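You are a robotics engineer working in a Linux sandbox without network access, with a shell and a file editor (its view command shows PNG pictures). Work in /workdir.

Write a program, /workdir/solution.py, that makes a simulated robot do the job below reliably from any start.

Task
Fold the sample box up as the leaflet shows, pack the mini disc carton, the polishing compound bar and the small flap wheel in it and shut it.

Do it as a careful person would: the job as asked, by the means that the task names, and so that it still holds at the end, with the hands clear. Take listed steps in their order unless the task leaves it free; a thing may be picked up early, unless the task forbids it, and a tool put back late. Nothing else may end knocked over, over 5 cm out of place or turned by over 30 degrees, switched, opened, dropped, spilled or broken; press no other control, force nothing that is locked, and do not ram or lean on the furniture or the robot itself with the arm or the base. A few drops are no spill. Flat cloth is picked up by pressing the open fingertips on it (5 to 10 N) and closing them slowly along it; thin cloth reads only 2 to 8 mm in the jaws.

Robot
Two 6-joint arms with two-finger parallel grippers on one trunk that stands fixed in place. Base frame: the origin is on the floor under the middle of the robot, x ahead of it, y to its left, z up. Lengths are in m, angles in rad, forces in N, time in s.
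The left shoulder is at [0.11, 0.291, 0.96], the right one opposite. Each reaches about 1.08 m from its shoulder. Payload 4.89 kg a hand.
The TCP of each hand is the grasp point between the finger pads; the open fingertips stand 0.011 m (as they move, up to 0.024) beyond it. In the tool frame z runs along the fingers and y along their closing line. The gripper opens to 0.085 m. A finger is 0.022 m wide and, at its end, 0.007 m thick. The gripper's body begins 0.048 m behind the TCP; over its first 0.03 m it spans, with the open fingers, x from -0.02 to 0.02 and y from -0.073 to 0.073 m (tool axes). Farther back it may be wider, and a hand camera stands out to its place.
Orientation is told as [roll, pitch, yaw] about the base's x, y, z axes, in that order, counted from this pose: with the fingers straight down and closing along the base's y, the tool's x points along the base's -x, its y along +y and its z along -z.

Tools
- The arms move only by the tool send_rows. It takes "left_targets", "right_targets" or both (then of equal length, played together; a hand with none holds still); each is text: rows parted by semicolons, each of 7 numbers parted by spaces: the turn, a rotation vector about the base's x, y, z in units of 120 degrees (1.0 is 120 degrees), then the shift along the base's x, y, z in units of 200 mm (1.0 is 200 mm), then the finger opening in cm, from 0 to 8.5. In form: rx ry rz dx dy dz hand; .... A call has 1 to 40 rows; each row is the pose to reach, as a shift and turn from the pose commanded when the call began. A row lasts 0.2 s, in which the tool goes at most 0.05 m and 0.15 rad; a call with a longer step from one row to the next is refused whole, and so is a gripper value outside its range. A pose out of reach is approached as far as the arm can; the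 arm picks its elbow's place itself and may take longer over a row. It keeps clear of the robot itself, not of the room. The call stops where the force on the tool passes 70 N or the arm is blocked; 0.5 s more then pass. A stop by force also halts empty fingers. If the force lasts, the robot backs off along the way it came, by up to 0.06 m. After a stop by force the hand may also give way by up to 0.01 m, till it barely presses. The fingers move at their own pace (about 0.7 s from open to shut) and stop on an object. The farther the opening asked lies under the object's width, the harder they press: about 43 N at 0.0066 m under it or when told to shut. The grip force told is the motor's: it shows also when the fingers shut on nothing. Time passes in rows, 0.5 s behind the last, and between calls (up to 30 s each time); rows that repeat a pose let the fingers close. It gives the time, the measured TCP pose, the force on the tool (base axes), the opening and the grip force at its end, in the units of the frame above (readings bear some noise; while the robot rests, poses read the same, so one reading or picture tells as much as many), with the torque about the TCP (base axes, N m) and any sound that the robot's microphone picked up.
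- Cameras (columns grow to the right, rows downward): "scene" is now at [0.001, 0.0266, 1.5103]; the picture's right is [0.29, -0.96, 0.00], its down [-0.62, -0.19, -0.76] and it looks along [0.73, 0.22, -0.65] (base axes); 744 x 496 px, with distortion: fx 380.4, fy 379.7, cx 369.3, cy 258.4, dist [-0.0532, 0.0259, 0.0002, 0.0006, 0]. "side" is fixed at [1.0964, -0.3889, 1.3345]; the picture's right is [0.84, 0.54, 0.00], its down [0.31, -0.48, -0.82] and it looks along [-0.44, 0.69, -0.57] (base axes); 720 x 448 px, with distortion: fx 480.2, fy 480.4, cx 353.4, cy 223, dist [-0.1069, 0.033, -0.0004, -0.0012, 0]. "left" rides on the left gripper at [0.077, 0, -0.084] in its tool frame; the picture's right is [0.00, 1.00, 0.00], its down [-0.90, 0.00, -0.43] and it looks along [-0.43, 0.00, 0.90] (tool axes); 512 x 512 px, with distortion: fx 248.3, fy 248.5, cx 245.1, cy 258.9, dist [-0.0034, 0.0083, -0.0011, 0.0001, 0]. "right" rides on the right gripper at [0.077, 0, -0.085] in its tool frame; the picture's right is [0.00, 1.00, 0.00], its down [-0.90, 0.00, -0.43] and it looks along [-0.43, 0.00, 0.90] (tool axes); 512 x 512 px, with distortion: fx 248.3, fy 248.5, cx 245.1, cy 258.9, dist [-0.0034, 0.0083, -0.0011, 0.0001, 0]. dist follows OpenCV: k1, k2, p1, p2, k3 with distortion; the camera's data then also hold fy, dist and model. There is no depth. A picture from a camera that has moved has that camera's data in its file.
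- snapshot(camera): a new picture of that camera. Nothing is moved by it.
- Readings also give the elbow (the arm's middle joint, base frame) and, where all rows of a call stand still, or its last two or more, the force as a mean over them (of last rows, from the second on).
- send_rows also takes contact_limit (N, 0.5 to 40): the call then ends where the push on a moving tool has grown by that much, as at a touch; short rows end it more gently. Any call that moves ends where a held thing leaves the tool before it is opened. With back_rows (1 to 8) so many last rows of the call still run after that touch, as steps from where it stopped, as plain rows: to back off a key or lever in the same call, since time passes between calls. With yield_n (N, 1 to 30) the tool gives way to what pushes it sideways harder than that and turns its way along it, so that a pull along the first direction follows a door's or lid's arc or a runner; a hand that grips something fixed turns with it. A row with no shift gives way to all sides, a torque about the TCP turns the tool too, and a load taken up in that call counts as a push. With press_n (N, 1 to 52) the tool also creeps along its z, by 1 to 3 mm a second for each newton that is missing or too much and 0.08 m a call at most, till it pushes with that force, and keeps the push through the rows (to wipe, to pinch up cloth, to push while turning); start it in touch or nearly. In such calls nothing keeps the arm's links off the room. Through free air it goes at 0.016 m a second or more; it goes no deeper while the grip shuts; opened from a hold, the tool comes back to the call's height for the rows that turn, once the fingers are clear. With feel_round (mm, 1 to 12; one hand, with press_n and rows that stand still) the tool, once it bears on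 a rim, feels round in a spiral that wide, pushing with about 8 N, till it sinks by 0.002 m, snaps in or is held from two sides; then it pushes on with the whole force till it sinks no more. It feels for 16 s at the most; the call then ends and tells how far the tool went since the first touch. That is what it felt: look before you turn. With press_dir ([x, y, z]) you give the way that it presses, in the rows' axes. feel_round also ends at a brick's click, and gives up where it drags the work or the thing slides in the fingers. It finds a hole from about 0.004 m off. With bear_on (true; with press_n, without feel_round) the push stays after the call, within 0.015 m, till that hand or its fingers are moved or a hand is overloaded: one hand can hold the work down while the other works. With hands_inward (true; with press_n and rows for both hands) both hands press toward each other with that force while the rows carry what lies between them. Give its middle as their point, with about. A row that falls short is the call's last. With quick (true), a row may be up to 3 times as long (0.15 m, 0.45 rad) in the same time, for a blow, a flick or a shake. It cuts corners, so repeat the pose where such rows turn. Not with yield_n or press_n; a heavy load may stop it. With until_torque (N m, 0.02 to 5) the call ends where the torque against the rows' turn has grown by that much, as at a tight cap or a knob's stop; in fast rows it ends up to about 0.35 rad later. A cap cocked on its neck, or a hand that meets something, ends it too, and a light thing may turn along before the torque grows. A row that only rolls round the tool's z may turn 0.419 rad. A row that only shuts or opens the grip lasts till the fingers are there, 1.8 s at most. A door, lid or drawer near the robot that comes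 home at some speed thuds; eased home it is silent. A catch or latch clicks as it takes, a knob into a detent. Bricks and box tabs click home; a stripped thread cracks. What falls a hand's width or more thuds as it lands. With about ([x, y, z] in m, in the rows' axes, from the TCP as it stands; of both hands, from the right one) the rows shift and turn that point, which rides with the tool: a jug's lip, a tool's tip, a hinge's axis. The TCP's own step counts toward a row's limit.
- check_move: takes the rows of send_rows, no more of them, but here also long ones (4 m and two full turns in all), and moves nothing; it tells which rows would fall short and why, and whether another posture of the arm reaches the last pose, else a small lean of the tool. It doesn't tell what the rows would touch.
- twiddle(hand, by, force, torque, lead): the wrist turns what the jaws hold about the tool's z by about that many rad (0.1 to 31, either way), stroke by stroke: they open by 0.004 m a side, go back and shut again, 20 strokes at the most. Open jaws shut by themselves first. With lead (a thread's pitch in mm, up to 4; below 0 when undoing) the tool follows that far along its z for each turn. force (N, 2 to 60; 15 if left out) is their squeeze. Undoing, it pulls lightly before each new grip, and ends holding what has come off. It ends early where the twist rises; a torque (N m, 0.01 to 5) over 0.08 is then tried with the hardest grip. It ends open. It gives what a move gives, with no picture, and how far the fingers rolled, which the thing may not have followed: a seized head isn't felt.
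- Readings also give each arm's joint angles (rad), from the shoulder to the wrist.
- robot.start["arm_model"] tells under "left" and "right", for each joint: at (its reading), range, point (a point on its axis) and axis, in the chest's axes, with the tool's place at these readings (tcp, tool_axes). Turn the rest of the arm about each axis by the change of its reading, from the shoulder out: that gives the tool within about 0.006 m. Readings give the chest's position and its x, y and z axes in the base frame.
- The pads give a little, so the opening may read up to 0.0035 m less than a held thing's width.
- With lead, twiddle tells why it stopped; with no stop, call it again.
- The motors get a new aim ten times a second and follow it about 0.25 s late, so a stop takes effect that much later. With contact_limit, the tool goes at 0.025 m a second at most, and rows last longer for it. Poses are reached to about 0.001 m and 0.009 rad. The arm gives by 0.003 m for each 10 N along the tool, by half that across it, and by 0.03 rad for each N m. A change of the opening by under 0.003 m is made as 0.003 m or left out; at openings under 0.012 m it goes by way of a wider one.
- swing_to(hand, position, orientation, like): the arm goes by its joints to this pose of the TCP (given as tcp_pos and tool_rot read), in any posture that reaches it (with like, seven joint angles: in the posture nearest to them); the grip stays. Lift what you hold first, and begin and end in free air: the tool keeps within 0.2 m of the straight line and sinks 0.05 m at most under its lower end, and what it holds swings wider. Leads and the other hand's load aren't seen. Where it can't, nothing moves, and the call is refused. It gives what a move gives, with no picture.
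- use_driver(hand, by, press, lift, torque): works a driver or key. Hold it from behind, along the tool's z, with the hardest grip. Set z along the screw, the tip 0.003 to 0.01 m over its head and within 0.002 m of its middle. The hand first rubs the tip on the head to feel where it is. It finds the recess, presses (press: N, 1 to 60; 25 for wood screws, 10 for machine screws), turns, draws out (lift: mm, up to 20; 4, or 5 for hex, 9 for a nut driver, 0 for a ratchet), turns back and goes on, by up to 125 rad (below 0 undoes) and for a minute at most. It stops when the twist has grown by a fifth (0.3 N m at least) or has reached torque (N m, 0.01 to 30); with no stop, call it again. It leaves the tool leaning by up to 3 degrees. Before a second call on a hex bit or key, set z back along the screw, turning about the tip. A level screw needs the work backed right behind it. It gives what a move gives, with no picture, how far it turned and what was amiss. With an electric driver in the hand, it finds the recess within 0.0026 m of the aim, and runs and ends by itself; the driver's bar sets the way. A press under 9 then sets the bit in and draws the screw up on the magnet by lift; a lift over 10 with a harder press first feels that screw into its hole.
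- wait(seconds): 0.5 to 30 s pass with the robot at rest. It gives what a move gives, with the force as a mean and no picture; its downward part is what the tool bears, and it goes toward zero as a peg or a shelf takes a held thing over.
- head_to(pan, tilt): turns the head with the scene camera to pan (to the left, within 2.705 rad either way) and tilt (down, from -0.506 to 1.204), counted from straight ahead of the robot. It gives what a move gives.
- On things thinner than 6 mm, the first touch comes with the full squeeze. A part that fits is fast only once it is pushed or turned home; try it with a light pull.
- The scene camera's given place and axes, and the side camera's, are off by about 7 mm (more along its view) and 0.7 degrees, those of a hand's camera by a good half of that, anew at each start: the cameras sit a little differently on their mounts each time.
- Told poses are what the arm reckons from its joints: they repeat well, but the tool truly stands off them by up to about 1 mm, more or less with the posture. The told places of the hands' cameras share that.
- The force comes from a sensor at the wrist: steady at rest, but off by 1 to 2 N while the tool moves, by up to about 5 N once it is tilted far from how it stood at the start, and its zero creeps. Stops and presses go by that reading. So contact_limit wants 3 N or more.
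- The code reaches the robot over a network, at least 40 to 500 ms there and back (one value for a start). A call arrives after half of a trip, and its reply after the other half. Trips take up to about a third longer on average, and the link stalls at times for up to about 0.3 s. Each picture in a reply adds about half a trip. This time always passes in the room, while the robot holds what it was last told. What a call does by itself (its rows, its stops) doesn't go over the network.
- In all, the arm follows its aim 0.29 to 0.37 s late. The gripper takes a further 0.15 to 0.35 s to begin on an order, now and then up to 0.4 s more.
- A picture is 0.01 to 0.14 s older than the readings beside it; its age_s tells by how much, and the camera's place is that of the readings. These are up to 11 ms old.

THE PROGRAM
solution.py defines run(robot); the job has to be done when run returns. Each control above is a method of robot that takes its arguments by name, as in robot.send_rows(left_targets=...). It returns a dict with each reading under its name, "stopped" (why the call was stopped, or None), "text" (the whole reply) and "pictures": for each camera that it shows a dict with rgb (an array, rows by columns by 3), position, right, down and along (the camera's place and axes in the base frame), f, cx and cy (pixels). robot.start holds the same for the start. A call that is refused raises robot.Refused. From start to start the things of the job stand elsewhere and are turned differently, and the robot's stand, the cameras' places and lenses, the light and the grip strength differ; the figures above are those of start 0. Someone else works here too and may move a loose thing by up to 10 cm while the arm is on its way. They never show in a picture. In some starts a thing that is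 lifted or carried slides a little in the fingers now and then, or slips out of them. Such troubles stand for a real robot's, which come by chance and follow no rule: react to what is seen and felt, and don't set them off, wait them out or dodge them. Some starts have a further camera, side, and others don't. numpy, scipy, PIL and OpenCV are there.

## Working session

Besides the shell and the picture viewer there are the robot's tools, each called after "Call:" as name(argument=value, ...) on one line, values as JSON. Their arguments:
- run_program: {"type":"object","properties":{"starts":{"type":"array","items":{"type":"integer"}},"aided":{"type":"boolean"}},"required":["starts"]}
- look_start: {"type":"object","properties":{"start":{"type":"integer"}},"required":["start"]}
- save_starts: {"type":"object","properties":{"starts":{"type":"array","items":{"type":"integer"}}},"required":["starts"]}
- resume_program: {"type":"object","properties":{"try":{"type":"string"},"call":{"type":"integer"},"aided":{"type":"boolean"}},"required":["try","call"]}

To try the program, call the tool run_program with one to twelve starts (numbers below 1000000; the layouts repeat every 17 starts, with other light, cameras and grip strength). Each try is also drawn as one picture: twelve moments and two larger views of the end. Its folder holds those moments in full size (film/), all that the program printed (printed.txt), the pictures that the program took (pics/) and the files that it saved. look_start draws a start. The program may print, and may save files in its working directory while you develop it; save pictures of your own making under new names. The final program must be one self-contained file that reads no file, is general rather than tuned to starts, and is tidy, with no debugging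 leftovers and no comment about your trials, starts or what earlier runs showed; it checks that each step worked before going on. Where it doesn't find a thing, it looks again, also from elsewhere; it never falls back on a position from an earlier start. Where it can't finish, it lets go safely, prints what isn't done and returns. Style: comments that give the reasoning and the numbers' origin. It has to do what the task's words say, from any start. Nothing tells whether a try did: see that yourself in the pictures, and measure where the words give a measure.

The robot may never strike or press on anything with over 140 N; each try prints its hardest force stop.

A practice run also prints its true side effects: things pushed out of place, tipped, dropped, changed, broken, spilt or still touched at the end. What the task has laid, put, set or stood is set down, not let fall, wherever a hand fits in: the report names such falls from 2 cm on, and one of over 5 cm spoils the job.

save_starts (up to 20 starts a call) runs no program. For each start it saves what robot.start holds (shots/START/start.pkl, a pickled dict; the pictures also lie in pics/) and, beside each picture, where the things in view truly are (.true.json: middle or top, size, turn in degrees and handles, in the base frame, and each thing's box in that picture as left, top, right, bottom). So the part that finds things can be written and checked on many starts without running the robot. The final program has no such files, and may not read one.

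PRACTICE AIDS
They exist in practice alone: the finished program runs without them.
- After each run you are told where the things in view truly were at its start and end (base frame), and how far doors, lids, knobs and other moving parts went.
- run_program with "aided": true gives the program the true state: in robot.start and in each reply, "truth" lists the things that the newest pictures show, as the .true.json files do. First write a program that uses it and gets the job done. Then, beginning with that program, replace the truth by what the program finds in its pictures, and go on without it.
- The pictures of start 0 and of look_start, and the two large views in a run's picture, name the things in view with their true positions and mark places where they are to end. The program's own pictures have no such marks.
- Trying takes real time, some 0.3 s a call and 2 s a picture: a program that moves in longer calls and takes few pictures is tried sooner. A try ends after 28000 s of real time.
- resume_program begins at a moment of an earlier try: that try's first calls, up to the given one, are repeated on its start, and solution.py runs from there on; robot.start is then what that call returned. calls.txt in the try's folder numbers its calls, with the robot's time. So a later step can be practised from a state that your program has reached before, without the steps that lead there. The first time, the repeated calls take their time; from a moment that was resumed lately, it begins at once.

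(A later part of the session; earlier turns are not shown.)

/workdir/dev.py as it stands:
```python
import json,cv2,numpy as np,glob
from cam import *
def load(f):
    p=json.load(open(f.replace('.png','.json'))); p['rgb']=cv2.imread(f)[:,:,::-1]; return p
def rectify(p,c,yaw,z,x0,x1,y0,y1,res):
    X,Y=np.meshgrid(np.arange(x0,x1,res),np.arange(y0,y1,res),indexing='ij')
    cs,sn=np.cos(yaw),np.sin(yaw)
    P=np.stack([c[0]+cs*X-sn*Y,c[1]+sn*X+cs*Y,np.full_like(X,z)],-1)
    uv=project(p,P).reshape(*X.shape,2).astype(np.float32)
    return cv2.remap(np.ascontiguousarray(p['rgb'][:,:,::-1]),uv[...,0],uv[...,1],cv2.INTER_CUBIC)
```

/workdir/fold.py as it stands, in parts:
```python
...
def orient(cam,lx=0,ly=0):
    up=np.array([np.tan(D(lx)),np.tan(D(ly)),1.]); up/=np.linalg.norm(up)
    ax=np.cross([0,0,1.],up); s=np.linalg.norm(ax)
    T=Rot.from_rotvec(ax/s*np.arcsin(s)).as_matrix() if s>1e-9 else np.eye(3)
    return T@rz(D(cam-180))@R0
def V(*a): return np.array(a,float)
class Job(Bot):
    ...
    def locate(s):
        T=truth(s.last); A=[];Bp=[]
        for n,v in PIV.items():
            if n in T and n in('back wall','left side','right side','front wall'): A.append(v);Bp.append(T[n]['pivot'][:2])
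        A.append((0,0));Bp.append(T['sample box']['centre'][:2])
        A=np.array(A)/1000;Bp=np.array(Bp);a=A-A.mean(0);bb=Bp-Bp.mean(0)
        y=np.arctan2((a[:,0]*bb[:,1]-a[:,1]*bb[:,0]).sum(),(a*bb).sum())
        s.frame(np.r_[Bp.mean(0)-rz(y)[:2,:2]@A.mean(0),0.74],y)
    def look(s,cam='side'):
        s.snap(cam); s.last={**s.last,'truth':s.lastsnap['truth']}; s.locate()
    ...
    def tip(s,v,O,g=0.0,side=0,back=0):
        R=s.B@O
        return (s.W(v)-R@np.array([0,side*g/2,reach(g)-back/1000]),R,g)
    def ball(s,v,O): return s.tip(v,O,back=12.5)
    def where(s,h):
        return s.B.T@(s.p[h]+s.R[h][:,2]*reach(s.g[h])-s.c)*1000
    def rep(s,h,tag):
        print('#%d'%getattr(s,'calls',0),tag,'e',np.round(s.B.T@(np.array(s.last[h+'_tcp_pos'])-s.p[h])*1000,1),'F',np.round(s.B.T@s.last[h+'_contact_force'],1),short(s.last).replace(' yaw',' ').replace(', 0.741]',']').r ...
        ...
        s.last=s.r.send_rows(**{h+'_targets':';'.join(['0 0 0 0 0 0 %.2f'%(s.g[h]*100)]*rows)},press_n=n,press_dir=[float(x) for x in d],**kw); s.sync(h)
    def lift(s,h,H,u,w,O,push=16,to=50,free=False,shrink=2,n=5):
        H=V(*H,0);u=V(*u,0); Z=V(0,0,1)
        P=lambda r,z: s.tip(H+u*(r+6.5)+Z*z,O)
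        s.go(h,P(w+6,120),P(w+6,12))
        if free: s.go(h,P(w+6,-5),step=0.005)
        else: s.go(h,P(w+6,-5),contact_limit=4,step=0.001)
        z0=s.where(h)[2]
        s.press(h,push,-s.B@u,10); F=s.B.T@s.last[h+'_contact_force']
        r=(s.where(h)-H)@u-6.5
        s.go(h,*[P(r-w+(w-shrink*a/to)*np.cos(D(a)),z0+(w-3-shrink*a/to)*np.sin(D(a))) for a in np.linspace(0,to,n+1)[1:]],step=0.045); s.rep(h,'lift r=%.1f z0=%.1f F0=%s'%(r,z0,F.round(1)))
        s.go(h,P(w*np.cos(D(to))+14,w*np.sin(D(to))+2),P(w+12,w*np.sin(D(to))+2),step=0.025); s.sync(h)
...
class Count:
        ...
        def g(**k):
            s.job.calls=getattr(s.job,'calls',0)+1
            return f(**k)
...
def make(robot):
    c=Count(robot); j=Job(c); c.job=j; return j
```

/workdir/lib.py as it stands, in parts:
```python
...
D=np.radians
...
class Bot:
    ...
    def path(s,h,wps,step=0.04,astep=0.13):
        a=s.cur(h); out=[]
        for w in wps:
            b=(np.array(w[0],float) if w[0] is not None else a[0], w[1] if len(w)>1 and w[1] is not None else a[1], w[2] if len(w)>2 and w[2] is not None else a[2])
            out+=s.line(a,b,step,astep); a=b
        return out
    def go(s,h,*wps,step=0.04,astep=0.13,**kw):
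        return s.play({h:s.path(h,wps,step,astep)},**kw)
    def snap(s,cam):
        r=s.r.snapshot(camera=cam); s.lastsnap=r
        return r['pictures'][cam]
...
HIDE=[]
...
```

Call:
resume_program(try="025_start13", call=87, aided=true)

```text
start 13: the program ran to its end; ended at 273 s after 18 calls; force stops 0; side effects: sample box is still touched; picture: runs/027_start13/film.png
truly, at the start (base frame, m): sample box middle [0.73, -0.069, 0.741], turned -3.0 degrees; mini disc carton middle [0.683, -0.404, 0.75], turned 58.0 degrees; sample box inside top [0.73, -0.067, 0.743], turned -3.0 degrees; polishing compound bar middle [0.845, -0.463, 0.75], turned -105.0 degrees; small flap wheel middle [0.89, -0.325, 0.75], turned -159.0 degrees; sample box left back ear middle [0.619, 0.048, 0.741], turned to 0.0 degrees (shut 90.0, open 0.0); sample box left lid wing middle [0.635, 0.159, 0.741], turned to 0.0 degrees (shut 90.0, open 0.0); sample box back wall middle [0.736, 0.043, 0.741], turned to -0.0 degrees (shut 90.0, open 0.0); sample box lid middle [0.741, 0.15, 0.741], turned to 0.0 degrees (shut 90.0, open 0.0); sample box left side middle [0.613, -0.063, 0.741], turned to 0.0 degrees (shut 90.0, open 0.0); sample box right back ear middle [0.853, 0.037, 0.741], turned to 0.0 degrees (shut 90.0, open 0.0); sample box lid flap middle [0.747, 0.252, 0.741], turned to 0.0 degrees (shut 90.0, open 0.0); sample box right lid wing middle [0.848, 0.148, 0.741], turned to 0.0 degrees (shut 90.0, open 0.0); sample box left front ear middle [0.608, -0.176, 0.741], turned to -0.0 degrees (shut 90.0, open 0.0); sample box right side middle [0.847, -0.075, 0.741], turned to 0.0 degrees (shut 90.0, open 0.0); sample box front wall middle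 [0.725, -0.181, 0.741], turned to -0.0 degrees (shut 90.0, open 0.0)
truly, at the end (base frame, m): sample box middle [0.696, 0.114, 0.741], turned -2.0 degrees; mini disc carton middle [0.683, -0.404, 0.75], turned 58.0 degrees; sample box inside top [0.696, 0.116, 0.743], turned -2.0 degrees; polishing compound bar middle [0.845, -0.463, 0.75], turned -105.0 degrees; small flap wheel middle [0.89, -0.325, 0.75], turned -159.0 degrees; sample box left front ear middle [0.628, 0.032, 0.769], turned to 88.1 degrees (shut 90.0, open 0.0); sample box back wall middle [0.701, 0.226, 0.741], turned to 0.2 degrees (shut 90.0, open 0.0); sample box front wall middle [0.691, 0.002, 0.742], turned to 0.4 degrees (shut 90.0, open 0.0); sample box left back ear middle [0.634, 0.2, 0.769], turned to 90.2 degrees (shut 90.0, open 0.0); sample box right back ear middle [0.765, 0.196, 0.77], turned to 87.7 degrees (shut 90.0, open 0.0); sample box right front ear middle [0.758, 0.026, 0.77], turned to 86.4 degrees (shut 90.0, open 0.0); sample box wall top middle [0.69, -0.027, 0.742], turned to 3.1 degrees (shut 90.0, open 0.0); sample box left side middle [0.602, 0.118, 0.767], turned to 85.2 degrees (shut 90.0, open 0.0); sample box right side middle [0.79, 0.11, 0.767], turned to 83.8 degrees (shut 90.0, open 0.0); sample box inner wall middle [0.689, -0.055, 0.743], turned to -1.5 degrees (shut 90.0, open 0.0); sample box lid middle [0.705, 0.333, 0.742], turned to -0.2 degrees (shut 90.0, open 0.0)
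truly, parts that move: sample box left back ear turns from 90 (shut) to 0 (open) degrees: 0 at the start, 0 to 90.3 on the way, 90.2 at the end; sample box left lid wing turns from 90 (shut) to 0 (open) degrees: 0 at the start, 0 to 0 on the way, 0 at the end; sample box back wall turns from 90 (shut) to 0 (open) degrees: -0 at the start, -0 to 0.2 on the way, 0.2 at the end; sample box lid turns from 90 (shut) to 0 (open) degrees: 0 at the start, -0.2 to 0 on the way, -0.2 at the end; sample box left side turns from 90 (shut) to 0 (open) degrees: 0 at the start, 0 to 85.2 on the way, 85.2 at the end; sample box right back ear turns from 90 (shut) to 0 (open) degrees: 0 at the start, 0 to 87.7 on the way, 87.7 at the end; sample box lid flap turns from 90 (shut) to 0 (open) degrees: 0 at the start, 0 to 0 on the way, 0 at the end; sample box right lid wing turns from 90 (shut) to 0 (open) degrees: 0 at the start, 0 to 0 on the way, 0 at the end
#5 lift r=104.8 z0=3.1 F0=[ -0.1 -15.1   3.8] e [ 0.1  5.2 -0.7] F [ 0.5 -1.   0.6] [0.696, 0.114]  -2.0 iw=-2 lfe=88 ls=85 rfe=86 rs=84 wt=3 
#6 rest e [0. 0. 0.] F [ 0.6 -0.4  0.6] [0.696, 0.114]  -2.0 iw=-2 lfe=88 ls=85 rfe=86 rs=84 wt=3 
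#8 80 e [ 0.5 -0.2 -0.1] F [ 0.5 -1.   0.4] [0.696, 0.114]  -2.0 lfe=88 ls=85 rfe=86 rs=84 wt=3 
#9 (-92, 84) e [ 0.7 -0.2  0.4] F [ 0.  -1.   0.7] [0.696, 0.114]  -2.0 lfe=88 ls=85 rfe=86 rs=84 wt=3 
#10 (-88, 64) e [ 0.6 -0.3  0.3] F [ 0.7 -0.5  1.1] [0.696, 0.114]  -2.0 lfe=88 ls=85 rfe=86 rs=84 wt=3 
#11 (-82, 64) e [ 1.  -0.2  0.4] F [ 0.3 -1.   0.6] [0.696, 0.114]  -2.0 lfe=88 ls=85 rfe=86 rs=84 wt=3 
#12 (-76, 63) e [ 0.7 -0.4  0.7] F [ 0.6 -1.3  0.8] [0.696, 0.114]  -2.0 lfe=88 ls=85 rfe=86 rs=84 wt=3 
#13 (-72, 59) e [0.9 0.2 0.5] F [ 0.5 -1.1  0.8] [0.696, 0.114]  -2.0 lfe=88 ls=85 rfe=86 rs=84 wt=3 
#14 (-70, 54) e [ 1.1 -0.2  0.5] F [ 0.3 -0.7  0.8] [0.696, 0.114]  -2.0 lfe=88 ls=85 rfe=86 rs=84 wt=3 
#15 (-70, 48) e [0.8 0.1 0.5] F [ 0.5 -0.9  1.2] [0.696, 0.114]  -2.0 lfe=88 ls=85 rfe=86 rs=84 wt=3 
#16 (-71, 43) e [ 0.5 -0.4  0.6] F [ 0.5 -0.1  1.1] [0.696, 0.114]  -2.0 lfe=88 ls=85 rfe=86 rs=84 wt=3 
#17 dwell e [ 0.5 -0.4  0.6] F [ 0.4 -0.3  0.8] [0.696, 0.114]  -2.0 lfe=88 ls=85 rfe=86 rs=84 wt=3
```

```bash
cd /workdir; cat >> stages.py <<'E'
def front(j,lean=-18):
    j.locate(); O=orient(180,lean,0); h=Rr; dz=11*abs(np.sin(D(lean)))
    j.lift(h,(0,-141),(0,-1),53,O,push=14,to=50,n=5); j.rep(h,'rest')
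    B=lambda y,z: j.tip((0,y-6.5,z+dz),O)      # leading, lowest corner of the tip
    j.go(h,B(-208,40),B(-208,1.5),B(-192,1.5),step=0.015)
    j.go(h,*[B(-86.5-103*np.cos(D(e)),103*np.sin(D(e))-11) for e in(8,14,20,26,32,40,48,56,64,72,80)],step=0.015); j.rep(h,'80')
    for w in((-88,90),(-84,64),(-80,64),(-76,63),(-72,59),(-70,54),(-70,48),(-71,43)):
        j.go(h,B(*w),step=0.004); j.rep(h,str(w))
    j.last=j.r.wait(seconds=6); j.rep(h,'dwell'); j.snap('side')
E
```

```text
(no output)
```

Call:
resume_program(try="025_start13", call=87, aided=true)

```text
start 13: the program ran to its end; ended at 273 s after 18 calls; force stops 0; side effects: sample box is still touched; sample box roll is still touched; sample box inner is still touched; picture: runs/028_start13/film.png
truly, at the start (base frame, m): sample box middle [0.73, -0.069, 0.741], turned -3.0 degrees; mini disc carton middle [0.683, -0.404, 0.75], turned 58.0 degrees; sample box inside top [0.73, -0.067, 0.743], turned -3.0 degrees; polishing compound bar middle [0.845, -0.463, 0.75], turned -105.0 degrees; small flap wheel middle [0.89, -0.325, 0.75], turned -159.0 degrees; sample box left back ear middle [0.619, 0.048, 0.741], turned to 0.0 degrees (shut 90.0, open 0.0); sample box left lid wing middle [0.635, 0.159, 0.741], turned to 0.0 degrees (shut 90.0, open 0.0); sample box back wall middle [0.736, 0.043, 0.741], turned to -0.0 degrees (shut 90.0, open 0.0); sample box lid middle [0.741, 0.15, 0.741], turned to 0.0 degrees (shut 90.0, open 0.0); sample box left side middle [0.613, -0.063, 0.741], turned to 0.0 degrees (shut 90.0, open 0.0); sample box right back ear middle [0.853, 0.037, 0.741], turned to 0.0 degrees (shut 90.0, open 0.0); sample box lid flap middle [0.747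, 0.252, 0.741], turned to 0.0 degrees (shut 90.0, open 0.0); sample box right lid wing middle [0.848, 0.148, 0.741], turned to 0.0 degrees (shut 90.0, open 0.0); sample box left front ear middle [0.608, -0.176, 0.741], turned to -0.0 degrees (shut 90.0, open 0.0); sample box right side middle [0.847, -0.075, 0.741], turned to 0.0 degrees (shut 90.0, open 0.0); sample box front wall middle [0.725, -0.181, 0.741], turned to -0.0 degrees (shut 90.0, open 0.0)
truly, at the end (base frame, m): sample box middle [0.696, 0.114, 0.741], turned -2.0 degrees; mini disc carton middle [0.683, -0.404, 0.75], turned 58.0 degrees; sample box inside top [0.696, 0.116, 0.743], turned -2.0 degrees; polishing compound bar middle [0.845, -0.463, 0.75], turned -105.0 degrees; small flap wheel middle [0.89, -0.325, 0.75], turned -159.0 degrees; sample box wall top middle [0.693, 0.046, 0.793], turned to 10.6 degrees (shut 90.0, open 0.0); sample box inner wall middle [0.694, 0.065, 0.814], turned to 16.1 degrees (shut 90.0, open 0.0); sample box front wall middle [0.693, 0.036, 0.766], turned to 108.5 degrees (shut 90.0, open 0.0); sample box back wall middle [0.701, 0.227, 0.741], turned to 0.2 degrees (shut 90.0, open 0.0); sample box left back ear middle [0.622, 0.201, 0.777], turned to 90.2 degrees (shut 90.0, open 0.0); sample box right back ear middle [0.777, 0.196, 0.777], turned to 87.7 degrees (shut 90.0, open 0.0); sample box left front ear middle [0.605, 0.06, 0.771], turned to 148.2 degrees (shut 90.0, open 0.0); sample box right front ear middle [0.783, 0.053, 0.771], turned to 148.2 degrees (shut 90.0, open 0.0); sample box left side middle [0.593, 0.119, 0.764], turned to 63.3 degrees (shut 90.0, open 0.0); sample box right side middle [0.799, 0.11, 0.764], turned to 63.3 degrees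 (shut 90.0, open 0.0); sample box lid middle [0.705, 0.333, 0.742], turned to -0.2 degrees (shut 90.0, open 0.0)
truly, parts that move: sample box left back ear turns from 90 (shut) to 0 (open) degrees: 0 at the start, 0 to 90.3 on the way, 90.2 at the end; sample box left lid wing turns from 90 (shut) to 0 (open) degrees: 0 at the start, 0 to 0 on the way, 0 at the end; sample box back wall turns from 90 (shut) to 0 (open) degrees: -0 at the start, -0 to 0.2 on the way, 0.2 at the end; sample box lid turns from 90 (shut) to 0 (open) degrees: 0 at the start, -0.2 to 0 on the way, -0.2 at the end; sample box left side turns from 90 (shut) to 0 (open) degrees: 0 at the start, 0 to 85.2 on the way, 63.3 at the end; sample box right back ear turns from 90 (shut) to 0 (open) degrees: 0 at the start, 0 to 87.7 on the way, 87.7 at the end; sample box lid flap turns from 90 (shut) to 0 (open) degrees: 0 at the start, 0 to 0 on the way, 0 at the end; sample box right lid wing turns from 90 (shut) to 0 (open) degrees: 0 at the start, 0 to 0 on the way, 0 at the end
#5 lift r=50.7 z0=3.1 F0=[  0.9 -12.1   3.4] e [0.2 1.1 3.1] F [ -1.1 -12.2   9.4] [0.696, 0.114]  -2.0 iw=37 lfe=88 ls=85 rfe=86 rs=84 wt=16 
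#6 rest e [0. 0. 0.] F [0.7 0.  0.8] [0.696, 0.114]  -2.0 iw=14 lfe=88 ls=85 rfe=86 rs=84 wt=3 
#8 80 e [-0.  -0.4 -0.2] F [ 1.  -2.3  1.5] [0.696, 0.114]  -2.0 fw=64 iw=28 lfe=88 ls=85 rfe=86 rs=84 wt=12 
#9 (-88, 90) e [-0.  -1.5  0.7] F [-0.2 -2.4  1.7] [0.696, 0.114]  -2.0 fw=73 iw=28 lfe=88 ls=85 rfe=87 rs=84 wt=12 
#10 (-84, 64) e [-0.1 -0.8  0.5] F [ 0.8 -2.2  3.6] [0.696, 0.114]  -2.0 fw=90 iw=21 lfe=90 ls=85 rfe=90 rs=84 wt=7 
#11 (-80, 64) e [-0.  -2.1 -0.4] F [ 0.9 -5.5  2.9] [0.696, 0.114]  -2.0 fw=91 iw=21 lfe=91 ls=85 rfe=91 rs=84 wt=10 
#12 (-76, 63) e [-0.1 -2.8 -0.4] F [ 0.3 -8.   3.2] [0.696, 0.114]  -2.0 fw=92 iw=25 lfe=111 ls=85 rfe=106 rs=84 wt=14 
#13 (-72, 59) e [-0.1 -2.6  2.3] F [-0.3 -8.5  7.1] [0.696, 0.114]  -2.0 fw=94 iw=27 lfe=125 ls=81 rfe=136 rs=83 wt=17 
#14 (-70, 54) e [-0.3 -1.3  6.3] F [-1.5 -6.3 14. ] [0.696, 0.114]  -2.0 fw=97 iw=27 lfe=131 ls=77 rfe=145 rs=80 wt=18 
#15 (-70, 48) e [ 0.1  0.4 11.7] F [-3.2 -3.7 23.4] [0.696, 0.114]  -2.0 fw=99 iw=26 lfe=134 ls=74 rfe=147 rs=78 wt=18 
#16 (-71, 43) e [ 0.6  1.6 14.3] F [-2.  -1.8 27.3] [0.696, 0.114]  -2.0 fw=101 iw=24 lfe=142 ls=73 rfe=149 rs=75 wt=19 
#17 dwell e [ 0.5 -0.1  5.9] F [ 0.7 -1.7 13.5] [0.696, 0.114]  -2.0 fw=108 iw=16 lfe=148 ls=64 rfe=148 rs=63 wt=11
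```

```bash
cd /workdir; python3 - <<'E'
import re
s=open('stages.py').read()
s=s.replace("for w in((-88,90),(-84,64),(-80,64),(-76,63),(-72,59),(-70,54),(-70,48),(-71,43)):","for w in((-88,88),(-78,79),(-72,73),(-67,68),(-64,62),(-62,56),(-61,50),(-60,44),(-58,38)):")
open('stages.py','w').write(s)
E
python3 -c "
import json
for t in json.load(open('/workdir/shots/13/pics/000_side.true.json')) if __import__('os').path.exists('/workdir/shots/13/pics/000_side.true.json') else []:
    print({k:v for k,v in t.items() if k in('name','pivot','size','centre')})
" | head -20; ls shots/13 shots/13/pics
```

```text
shots/13:
pics
start.pkl

shots/13/pics:
000_left.json
000_left.png
000_left.true.json
000_right.json
000_right.png
000_right.true.json
000_scene.json
000_scene.png
000_scene.true.json
000_side.json
000_side.png
000_side.true.jsonTraceback (most recent call last):
  File "<string>", line 4, in <module>
    print({k:v for k,v in t.items() if k in('name','pivot','size','centre')})
                          ^^^^^^^
AttributeError: 'str' object has no attribute 'items'
```

Call:
resume_program(try="025_start13", call=87, aided=true)

```text
start 13: the program ran to its end; ended at 274 s after 19 calls; force stops 0; side effects: sample box is still touched; sample box inner is still touched; picture: runs/029_start13/film.png
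truly, at the start (base frame, m): sample box middle [0.73, -0.069, 0.741], turned -3.0 degrees; mini disc carton middle [0.683, -0.404, 0.75], turned 58.0 degrees; sample box inside top [0.73, -0.067, 0.743], turned -3.0 degrees; polishing compound bar middle [0.845, -0.463, 0.75], turned -105.0 degrees; small flap wheel middle [0.89, -0.325, 0.75], turned -159.0 degrees; sample box left back ear middle [0.619, 0.048, 0.741], turned to 0.0 degrees (shut 90.0, open 0.0); sample box left lid wing middle [0.635, 0.159, 0.741], turned to 0.0 degrees (shut 90.0, open 0.0); sample box back wall middle [0.736, 0.043, 0.741], turned to -0.0 degrees (shut 90.0, open 0.0); sample box lid middle [0.741, 0.15, 0.741], turned to 0.0 degrees (shut 90.0, open 0.0); sample box left side middle [0.613, -0.063, 0.741], turned to 0.0 degrees (shut 90.0, open 0.0); sample box right back ear middle [0.853, 0.037, 0.741], turned to 0.0 degrees (shut 90.0, open 0.0); sample box lid flap middle [0.747, 0.252, 0.741], turned to 0.0 degrees (shut 90.0, open 0.0); sample box right lid wing middle [0.848, 0.148, 0.741], turned to 0.0 degrees (shut 90.0, open 0.0); sample box left front ear middle [0.608, -0.176, 0.741], turned to -0.0 degrees (shut 90.0, open 0.0); sample box right side middle [0.847, -0.075, 0.741], turned to 0.0 degrees (shut 90.0, open 0.0); sample box front wall middle [0.725, -0.181, 0.741], turned to -0.0 degrees (shut 90.0, open 0.0)
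truly, at the end (base frame, m): sample box middle [0.696, 0.114, 0.741], turned -2.0 degrees; mini disc carton middle [0.683, -0.404, 0.75], turned 58.0 degrees; sample box inside top [0.696, 0.116, 0.743], turned -2.0 degrees; polishing compound bar middle [0.845, -0.463, 0.75], turned -105.0 degrees; small flap wheel middle [0.89, -0.325, 0.75], turned -159.0 degrees; sample box wall top middle [0.693, 0.032, 0.792], turned to 98.2 degrees (shut 90.0, open 0.0); sample box inner wall middle [0.694, 0.055, 0.776], turned to 29.2 degrees (shut 90.0, open 0.0); sample box front wall middle [0.693, 0.028, 0.767], turned to 90.5 degrees (shut 90.0, open 0.0); sample box left front ear middle [0.631, 0.034, 0.767], turned to 90.0 degrees (shut 90.0, open 0.0); sample box back wall middle [0.701, 0.226, 0.741], turned to 0.2 degrees (shut 90.0, open 0.0); sample box left back ear middle [0.637, 0.2, 0.767], turned to 90.2 degrees (shut 90.0, open 0.0); sample box right back ear middle [0.762, 0.196, 0.767], turned to 87.7 degrees (shut 90.0, open 0.0); sample box right front ear middle [0.755, 0.029, 0.767], turned to 90.0 degrees (shut 90.0, open 0.0); sample box left side middle [0.605, 0.118, 0.767], turned to 90.5 degrees (shut 90.0, open 0.0); sample box right side middle [0.787, 0.111, 0.767], turned to 90.5 degrees (shut 90.0, open 0.0); sample box lid middle [0.705, 0.333, 0.742], turned to -0.2 degrees (shut 90.0, open 0.0)
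truly, parts that move: sample box left back ear turns from 90 (shut) to 0 (open) degrees: 0 at the start, 0 to 90.3 on the way, 90.2 at the end; sample box left lid wing turns from 90 (shut) to 0 (open) degrees: 0 at the start, 0 to 0 on the way, 0 at the end; sample box back wall turns from 90 (shut) to 0 (open) degrees: -0 at the start, -0 to 0.2 on the way, 0.2 at the end; sample box lid turns from 90 (shut) to 0 (open) degrees: 0 at the start, -0.2 to 0 on the way, -0.2 at the end; sample box left side turns from 90 (shut) to 0 (open) degrees: 0 at the start, 0 to 90.5 on the way, 90.5 at the end; sample box right back ear turns from 90 (shut) to 0 (open) degrees: 0 at the start, 0 to 87.7 on the way, 87.7 at the end; sample box lid flap turns from 90 (shut) to 0 (open) degrees: 0 at the start, 0 to 0 on the way, 0 at the end; sample box right lid wing turns from 90 (shut) to 0 (open) degrees: 0 at the start, 0 to 0 on the way, 0 at the end
#5 lift r=50.7 z0=3.1 F0=[  0.9 -12.1   3.4] e [0.1 0.8 3.1] F [ -0.8 -11.8   8.5] [0.696, 0.114]  -2.0 iw=36 lfe=88 ls=85 rfe=86 rs=84 wt=18 
#6 rest e [0. 0. 0.] F [0.4 0.4 0.6] [0.696, 0.114]  -2.0 iw=13 lfe=88 ls=85 rfe=86 rs=84 wt=4 
#8 80 e [ 0.4 -0.7  0.1] F [ 0.2 -2.2  1. ] [0.696, 0.114]  -2.0 fw=64 iw=26 lfe=88 ls=85 rfe=86 rs=84 wt=13 
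#9 (-88, 88) e [ 0.5 -0.8  0.8] F [ 1.1 -2.5  2.5] [0.696, 0.114]  -2.0 fw=75 iw=26 lfe=88 ls=85 rfe=87 rs=84 wt=12 
#10 (-78, 79) e [ 0.2 -0.5  1.7] F [ 0.4 -2.1  3.1] [0.696, 0.114]  -2.0 fw=86 iw=23 lfe=89 ls=85 rfe=89 rs=84 wt=10 
#11 (-72, 73) e [ 0.6 -0.2  1. ] F [ 0.5 -2.9  4.3] [0.696, 0.114]  -2.0 fw=90 iw=25 lfe=90 ls=85 rfe=91 rs=84 wt=12 
#12 (-67, 68) e [ 0.4 -1.4  2.9] F [ 1.2 -3.6  7.2] [0.696, 0.114]  -2.0 fw=91 iw=30 lfe=91 ls=85 rfe=91 rs=84 wt=17 
#13 (-64, 62) e [0.3 0.1 4.3] F [-0.  -1.7  9.7] [0.696, 0.114]  -2.0 fw=91 iw=34 lfe=92 ls=85 rfe=92 rs=84 wt=29 
#14 (-62, 56) e [0.3 0.3 3.6] F [1.3 0.4 8.9] [0.696, 0.114]  -2.0 fw=89 iw=34 lfe=91 ls=85 rfe=92 rs=84 wt=50 
#15 (-61, 50) e [ 0.5 -0.1  5.3] F [ 1.2 -0.2 10.7] [0.696, 0.114]  -2.0 fw=88 iw=33 lfe=92 ls=86 rfe=94 rs=85 wt=65 
#16 (-60, 44) e [0.4 0.5 4.7] F [ 0.7 -0.6  9.6] [0.696, 0.114]  -2.0 fw=90 iw=28 lfe=93 ls=89 rfe=93 rs=89 wt=88 
#17 (-58, 38) e [0.8 0.4 5.5] F [ 0.7  0.6 11.1] [0.696, 0.114]  -2.0 fw=91 iw=29 lfe=93 ls=90 rfe=93 rs=90 wt=98 
#18 dwell e [0.9 0.4 5.3] F [ 0.7  0.5 10.7] [0.696, 0.114]  -2.0 fw=90 iw=29 lfe=90 ls=90 rfe=90 rs=90 wt=98
```

```bash
cd /workdir; tail -2 runs/029_start13/calls.txt
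cat > solution.py <<'E'
import sys; sys.path.insert(0,'/workdir')
from stages import *
def run(robot):
    j=make(robot); j.look(); HIDE.append('back ear'); lean=-18; h=Rr; j.g[h]=0
    O=orient(180,lean,0);  dz=11*abs(np.sin(D(lean)))
    B=lambda y,z: j.tip((0,y+6.5,z+dz),O)      # trailing corner
    print(j.where(h))
    for w in((-58,37),(-52,30),(-55,22),(-60,16),(-66,11),(-72,8),(-78,6),(-82,6)):
        j.go(h,B(*w),step=0.004); j.rep(h,str(w))
    j.snap('side')
    j.go(h,B(-60,8),B(-50,80),step=0.01); j.rep(h,'off'); j.snap('side')
E
```

```text
105 273.5 s wait
106 273.7 s snapshot
```

Call:
resume_program(try="029_start13", call=106, aided=true)

```text
start 13: the program ran to its end; ended at 288 s after 12 calls; force stops 0; side effects: sample box is still touched; picture: runs/030_start13/film.png
truly, at the start (base frame, m): sample box middle [0.73, -0.069, 0.741], turned -3.0 degrees; mini disc carton middle [0.683, -0.404, 0.75], turned 58.0 degrees; sample box inside top [0.73, -0.067, 0.743], turned -3.0 degrees; polishing compound bar middle [0.845, -0.463, 0.75], turned -105.0 degrees; small flap wheel middle [0.89, -0.325, 0.75], turned -159.0 degrees; sample box left back ear middle [0.619, 0.048, 0.741], turned to 0.0 degrees (shut 90.0, open 0.0); sample box left lid wing middle [0.635, 0.159, 0.741], turned to 0.0 degrees (shut 90.0, open 0.0); sample box back wall middle [0.736, 0.043, 0.741], turned to -0.0 degrees (shut 90.0, open 0.0); sample box lid middle [0.741, 0.15, 0.741], turned to 0.0 degrees (shut 90.0, open 0.0); sample box left side middle [0.613, -0.063, 0.741], turned to 0.0 degrees (shut 90.0, open 0.0); sample box right back ear middle [0.853, 0.037, 0.741], turned to 0.0 degrees (shut 90.0, open 0.0);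 sample box lid flap middle [0.747, 0.252, 0.741], turned to 0.0 degrees (shut 90.0, open 0.0); sample box right lid wing middle [0.848, 0.148, 0.741], turned to 0.0 degrees (shut 90.0, open 0.0); sample box left front ear middle [0.608, -0.176, 0.741], turned to -0.0 degrees (shut 90.0, open 0.0); sample box right side middle [0.847, -0.075, 0.741], turned to 0.0 degrees (shut 90.0, open 0.0); sample box front wall middle [0.725, -0.181, 0.741], turned to -0.0 degrees (shut 90.0, open 0.0)
truly, at the end (base frame, m): sample box middle [0.696, 0.109, 0.741], turned -2.0 degrees; mini disc carton middle [0.683, -0.404, 0.75], turned 58.0 degrees; sample box inside top [0.696, 0.111, 0.743], turned -2.0 degrees; polishing compound bar middle [0.845, -0.463, 0.75], turned -105.0 degrees; small flap wheel middle [0.89, -0.325, 0.75], turned -159.0 degrees; sample box inner wall middle [0.693, 0.014, 0.803], turned to 34.3 degrees (shut 90.0, open 0.0); sample box back wall middle [0.701, 0.221, 0.742], turned to 0.3 degrees (shut 90.0, open 0.0); sample box left back ear middle [0.637, 0.194, 0.767], turned to 90.2 degrees (shut 90.0, open 0.0); sample box right back ear middle [0.762, 0.191, 0.767], turned to 87.7 degrees (shut 90.0, open 0.0); sample box wall top middle [0.692, -0.008, 0.785], turned to 58.0 degrees (shut 90.0, open 0.0); sample box left side middle [0.605, 0.112, 0.767], turned to 90.5 degrees (shut 90.0, open 0.0); sample box right side middle [0.788, 0.105, 0.767], turned to 90.5 degrees (shut 90.0, open 0.0); sample box front wall middle [0.692, 0.007, 0.762], turned to 52.1 degrees (shut 90.0, open 0.0); sample box left front ear middle [0.631, 0.027, 0.767], turned to 88.1 degrees (shut 90.0, open 0.0); sample box right front ear middle [0.755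, 0.022, 0.767], turned to 87.7 degrees (shut 90.0, open 0.0); sample box lid middle [0.705, 0.328, 0.742], turned to -0.3 degrees (shut 90.0, open 0.0)
truly, parts that move: sample box left back ear turns from 90 (shut) to 0 (open) degrees: 0 at the start, 0 to 90.3 on the way, 90.2 at the end; sample box left lid wing turns from 90 (shut) to 0 (open) degrees: 0 at the start, 0 to 0 on the way, 0 at the end; sample box back wall turns from 90 (shut) to 0 (open) degrees: -0 at the start, -0 to 0.3 on the way, 0.3 at the end; sample box lid turns from 90 (shut) to 0 (open) degrees: 0 at the start, -0.3 to 0 on the way, -0.3 at the end; sample box left side turns from 90 (shut) to 0 (open) degrees: 0 at the start, 0 to 90.5 on the way, 90.5 at the end; sample box right back ear turns from 90 (shut) to 0 (open) degrees: 0 at the start, 0 to 87.7 on the way, 87.7 at the end; sample box lid flap turns from 90 (shut) to 0 (open) degrees: 0 at the start, 0 to 0 on the way, 0 at the end; sample box right lid wing turns from 90 (shut) to 0 (open) degrees: 0 at the start, 0 to 0 on the way, 0 at the end
[ -0.10079557 -65.17529497  46.60163164]
#2 (-58, 37) e [-0.2 -0.2 -3.8] F [ 0.  -0.5  4.7] [0.696, 0.114]  -2.0 fw=90 iw=31 lfe=90 ls=90 rfe=90 rs=90 wt=98 
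#3 (-52, 30) e [-0.6 -0.5 -3.3] F [ 0.2 -0.1  5.1] [0.696, 0.114]  -2.0 fw=90 iw=33 lfe=90 ls=90 rfe=90 rs=90 wt=98 
#4 (-55, 22) e [-0.8  0.4 -2.1] F [0.7 1.7 6.2] [0.696, 0.114]  -2.0 fw=90 iw=43 lfe=90 ls=90 rfe=90 rs=90 wt=98 
#5 (-60, 16) e [-0.9  0.5 -3.5] F [0.7 2.4 5.4] [0.696, 0.114]  -2.0 fw=90 iw=56 lfe=90 ls=90 rfe=90 rs=90 wt=98 
#6 (-66, 11) e [-1.1  4.5  0.6] F [ 0.1 11.8 10.9] [0.696, 0.114]  -2.0 fw=90 iw=60 lfe=90 ls=90 rfe=90 rs=90 wt=98 
#7 (-72, 8) e [-1.1  7.9  3.8] F [-0.2 20.2 14.2] [0.696, 0.113]  -2.0 fw=89 iw=62 lfe=90 ls=90 rfe=90 rs=90 wt=97 
#8 (-78, 6) e [-0.8 10.9  5.8] F [ 1.  27.4 17.4] [0.696, 0.11]  -2.0 fw=89 iw=63 lfe=90 ls=90 rfe=90 rs=90 wt=97 
#9 (-82, 6) e [-1.  12.4  5.7] F [ 2.6 34.4 18.7] [0.696, 0.108]  -2.0 fw=89 iw=64 lfe=90 ls=90 rfe=90 rs=90 wt=96 
#11 off e [-0.5 -0.6 -5.2] F [ 0.7 -0.7  0. ] [0.696, 0.109]  -2.0 fw=52 iw=34 lfe=88 ls=90 rfe=88 rs=90 wt=58
```

```bash
cd /workdir; ls runs/030_start13/pics | tail; cat crop.py; python3 crop.py 0.693,0.04,0.765,0.13 $(ls runs/030_start13/pics/*side.png | tail -2)
```

```text
141_side.json
141_side.png
142_side.json
142_side.png
152_side.json
152_side.png
154_side.json
154_side.png
import sys,glob
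from dev import *
def crop(f,c,r=0.13,size=400):
    p=load(f); u=project(p,[c])[0]; d=np.linalg.norm(np.array(c)-p['position']); k=p['f']*r/d
    M=np.array([[size/2/k,0,size/2-u[0]*size/2/k],[0,size/2/k,size/2-u[1]*size/2/k]])
    return cv2.warpAffine(np.ascontiguousarray(p['rgb'][:,:,::-1]),M,(size,size),flags=cv2.INTER_CUBIC)
if __name__=='__main__':
    c=[float(x) for x in sys.argv[1].split(',')]
    ims=[crop(f,c[:3],c[3] if len(c)>3 else 0.13) for f in sys.argv[2:]]
    while len(ims)%3 and len(ims)>4: ims.append(ims[0]*0)
    n=3 if len(ims)>4 else len(ims)
    cv2.imwrite('v/a.png',np.vstack([np.hstack(ims[i:i+n]) for i in range(0,len(ims),n)]))
```

View /workdir/v/a.png

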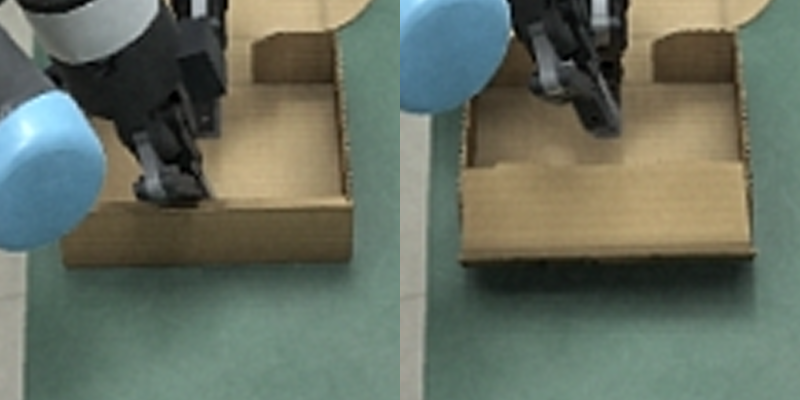

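```bash
cd /workdir; cat > solution.py <<'E'
import sys; sys.path.insert(0,'/workdir')
from stages import *
def run(robot):
    j=make(robot); j.look(); HIDE.append('back ear'); lean=-18; h=Rr; j.g[h]=0
    O=orient(180,lean,0);  dz=11*abs(np.sin(D(lean)))
    j.p[h]=j.p[h]-V(0,0,0.0052)
    B=lambda y,z: j.tip((0,y+6.5,z+dz),O)      # trailing corner
    for w in((-58,34),(-54,27),(-57,21),(-62,19),(-66,19),(-70,19),(-74,19),(-78,19),(-82,19)):
        j.go(h,B(*w),step=0.004); j.rep(h,str(w))
    print(j.last['text'][-300:])
    j.snap('side')
    j.go(h,B(-60,20),B(-50,80),step=0.01); j.rep(h,'off'); j.snap('side')
E
```

```text
(no output)
```

Call:
resume_program(try="029_start13", call=106, aided=true)

```text
start 13: the program ran to its end; ended at 288 s after 13 calls; force stops 0; side effects: sample box is still touched; picture: runs/031_start13/film.png
truly, at the start (base frame, m): sample box middle [0.73, -0.069, 0.741], turned -3.0 degrees; mini disc carton middle [0.683, -0.404, 0.75], turned 58.0 degrees; sample box inside top [0.73, -0.067, 0.743], turned -3.0 degrees; polishing compound bar middle [0.845, -0.463, 0.75], turned -105.0 degrees; small flap wheel middle [0.89, -0.325, 0.75], turned -159.0 degrees; sample box left back ear middle [0.619, 0.048, 0.741], turned to 0.0 degrees (shut 90.0, open 0.0); sample box left lid wing middle [0.635, 0.159, 0.741], turned to 0.0 degrees (shut 90.0, open 0.0); sample box back wall middle [0.736, 0.043, 0.741], turned to -0.0 degrees (shut 90.0, open 0.0); sample box lid middle [0.741, 0.15, 0.741], turned to 0.0 degrees (shut 90.0, open 0.0); sample box left side middle [0.613, -0.063, 0.741], turned to 0.0 degrees (shut 90.0, open 0.0); sample box right back ear middle [0.853, 0.037, 0.741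], turned to 0.0 degrees (shut 90.0, open 0.0); sample box lid flap middle [0.747, 0.252, 0.741], turned to 0.0 degrees (shut 90.0, open 0.0); sample box right lid wing middle [0.848, 0.148, 0.741], turned to 0.0 degrees (shut 90.0, open 0.0); sample box left front ear middle [0.608, -0.176, 0.741], turned to -0.0 degrees (shut 90.0, open 0.0); sample box right side middle [0.847, -0.075, 0.741], turned to 0.0 degrees (shut 90.0, open 0.0); sample box front wall middle [0.725, -0.181, 0.741], turned to -0.0 degrees (shut 90.0, open 0.0)
truly, at the end (base frame, m): sample box middle [0.696, 0.108, 0.741], turned -3.0 degrees; mini disc carton middle [0.683, -0.404, 0.75], turned 58.0 degrees; sample box inside top [0.696, 0.11, 0.743], turned -3.0 degrees; polishing compound bar middle [0.845, -0.463, 0.75], turned -105.0 degrees; small flap wheel middle [0.89, -0.325, 0.75], turned -159.0 degrees; sample box inner wall middle [0.691, 0.013, 0.803], turned to 34.2 degrees (shut 90.0, open 0.0); sample box back wall middle [0.701, 0.22, 0.742], turned to 0.4 degrees (shut 90.0, open 0.0); sample box left back ear middle [0.637, 0.194, 0.767], turned to 90.2 degrees (shut 90.0, open 0.0); sample box right back ear middle [0.762, 0.189, 0.767], turned to 87.7 degrees (shut 90.0, open 0.0); sample box wall top middle [0.69, -0.008, 0.785], turned to 57.9 degrees (shut 90.0, open 0.0); sample box left side middle [0.604, 0.112, 0.767], turned to 90.5 degrees (shut 90.0, open 0.0); sample box right side middle [0.787, 0.104, 0.767], turned to 90.5 degrees (shut 90.0, open 0.0); sample box front wall middle [0.691, 0.006, 0.762], turned to 52.1 degrees (shut 90.0, open 0.0); sample box left front ear middle [0.63, 0.027, 0.767], turned to 88.1 degrees (shut 90.0, open 0.0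); sample box right front ear middle [0.754, 0.021, 0.767], turned to 87.7 degrees (shut 90.0, open 0.0); sample box lid middle [0.706, 0.327, 0.742], turned to -0.5 degrees (shut 90.0, open 0.0)
truly, parts that move: sample box left back ear turns from 90 (shut) to 0 (open) degrees: 0 at the start, 0 to 90.2 on the way, 90.2 at the end; sample box left lid wing turns from 90 (shut) to 0 (open) degrees: 0 at the start, 0 to 0.3 on the way, 0.3 at the end; sample box back wall turns from 90 (shut) to 0 (open) degrees: -0 at the start, -0 to 0.5 on the way, 0.4 at the end; sample box lid turns from 90 (shut) to 0 (open) degrees: 0 at the start, -0.5 to 0 on the way, -0.5 at the end; sample box left side turns from 90 (shut) to 0 (open) degrees: 0 at the start, 0 to 90.5 on the way, 90.5 at the end; sample box right back ear turns from 90 (shut) to 0 (open) degrees: 0 at the start, 0 to 87.7 on the way, 87.7 at the end; sample box lid flap turns from 90 (shut) to 0 (open) degrees: 0 at the start, 0 to 0 on the way, 0 at the end; sample box right lid wing turns from 90 (shut) to 0 (open) degrees: 0 at the start, 0 to 0 on the way, 0 at the end
#2 (-58, 34) e [-0.6 -0.4  1.6] F [ 0.9 -0.3  3.9] [0.696, 0.114]  -2.0 fw=90 iw=28 lfe=90 ls=90 rs=90 wt=97 
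#3 (-54, 27) e [-0.6 -0.3  1.7] F [ 0.2 -0.4  5.2] [0.696, 0.114]  -2.0 fw=90 iw=32 lfe=90 ls=90 rs=90 wt=98 
#4 (-57, 21) e [-0.5  0.5  3.1] F [0.7 1.3 7. ] [0.696, 0.114]  -2.0 fw=90 iw=40 lfe=90 ls=90 rs=90 wt=98 
#5 (-62, 19) e [-0.7  1.4  1.5] F [1.8 3.6 5.2] [0.696, 0.114]  -2.0 fw=90 iw=52 lfe=90 ls=90 rs=90 wt=98 
#6 (-66, 19) e [-0.6  2.   0.1] F [1.4 7.  1.9] [0.696, 0.114]  -2.0 fw=90 iw=59 lfe=90 ls=90 rs=90 wt=98 
#7 (-70, 19) e [-0.7  4.2  0.2] F [ 3.5 12.2  2. ] [0.696, 0.114]  -2.0 fw=89 iw=62 lfe=90 ls=90 rs=90 wt=97 
#8 (-74, 19) e [-0.9  5.2  1.6] F [ 1.8 16.3  2.7] [0.696, 0.112]  -2.0 fw=89 iw=63 lfe=90 ls=90 rs=90 wt=97 
#9 (-78, 19) e [-1.3  7.3  1.8] F [ 2.6 21.7  2.4] [0.696, 0.11]  -3.0 fw=89 iw=63 lfe=90 ls=90 rs=90 wt=97 
#10 (-82, 19) e [-1.6  8.9  1.8] F [ 3.8 25.8  0.5] [0.696, 0.108]  -3.0 fw=89 iw=63 lfe=90 ls=90 rs=90 wt=96 
s: [0.515, 0.836, 0.0, 1.443, 2.559, 1.716, 0.532]
right_elbow: [0.3311, -0.258, 1.2448]
right joints allow a turn about the tool's z of: [2.443, -3.491]
chest position: [-0.0008, 0.0, 0.96]
chest axes: [[1.0, 0.0, 0.0007], [0.0, 1.0, -0.0001], [-0.0007, 0.0001, 1.0]]
head pan, tilt: [-0.319, 0.789]
#12 off e [-0.8 -1.6 -0.3] F [ 0.  -0.6  0.1] [0.696, 0.108]  -3.0 fw=52 iw=34 lfe=88 ls=90 rs=90 wt=58
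```

```bash
cd /workdir; python3 - <<'E'
s=open('fold.py').read()
s=s.replace("def lift(s,h,H,u,w,O,push=16,to=50,free=False,shrink=2,n=5):","def lift(s,h,H,u,w,O,push=16,to=50,free=False,shrink=2,n=5,half=6.5):")
s=s.replace("s.tip(H+u*(r+6.5)+Z*z,O)","s.tip(H+u*(r+half)+Z*z,O)").replace("r=(s.where(h)-H)@u-6.5","r=(s.where(h)-H)@u-half")
s=s.replace("    def ball(","""    def corner(s,v,O,side):
        C=np.array([O@V(a,b,0) for a in(-11,11) for b in(-6.5,6.5)])
        return s.tip(V(*v)-V(0,side*(side*C[:,1]).max(),C[:,2].min()),O)
    def ball(""")
open('fold.py','w').write(s)
E
cat >> stages.py <<'E'
def front(j,lean=-15):
    j.locate(); O=orient(270,lean,0); O2=orient(270,lean,8); h=Rr
    j.lift(h,(0,-141),(0,-1),53,O,push=14,to=50,n=5,half=11); j.rep(h,'rest')
    B=lambda y,z: j.corner((0,y,z),O,1)      # leading, lowest corner of the tip
    T=lambda y,z: j.corner((0,y,z),O2,-1)
    j.go(h,B(-208,40),B(-208,1.5),B(-192,1.5),step=0.015)
    j.go(h,*[B(-86.5-103*np.cos(D(e)),103*np.sin(D(e))-11) for e in(8,14,20,26,32,40,48,56,64,72,80)],step=0.015); j.rep(h,'80')
    for w in((-88,88),(-78,79),(-72,73),(-67,68),(-63,62),(-58,56),(-54,50),(-50,44)):
        j.go(h,B(*w),step=0.004); j.rep(h,str(w))
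    for w in((-62,37),(-54,27),(-54,17),(-58,9),(-63,6),(-68,7),(-73,8),(-78,9),(-83,10)):
        j.go(h,T(*w),step=0.004); j.rep(h,str(w))
    j.snap('side')
    j.go(h,T(-60,20),T(-50,80),step=0.01); j.rep(h,'off'); j.snap('side')
E
cat > solution.py <<'E'
import sys; sys.path.insert(0,'/workdir')
from stages import *
def run(robot):
    j=make(robot); j.look(); HIDE.extend(['back ear','right']); front(j)
E
```

```text
(no output)
```

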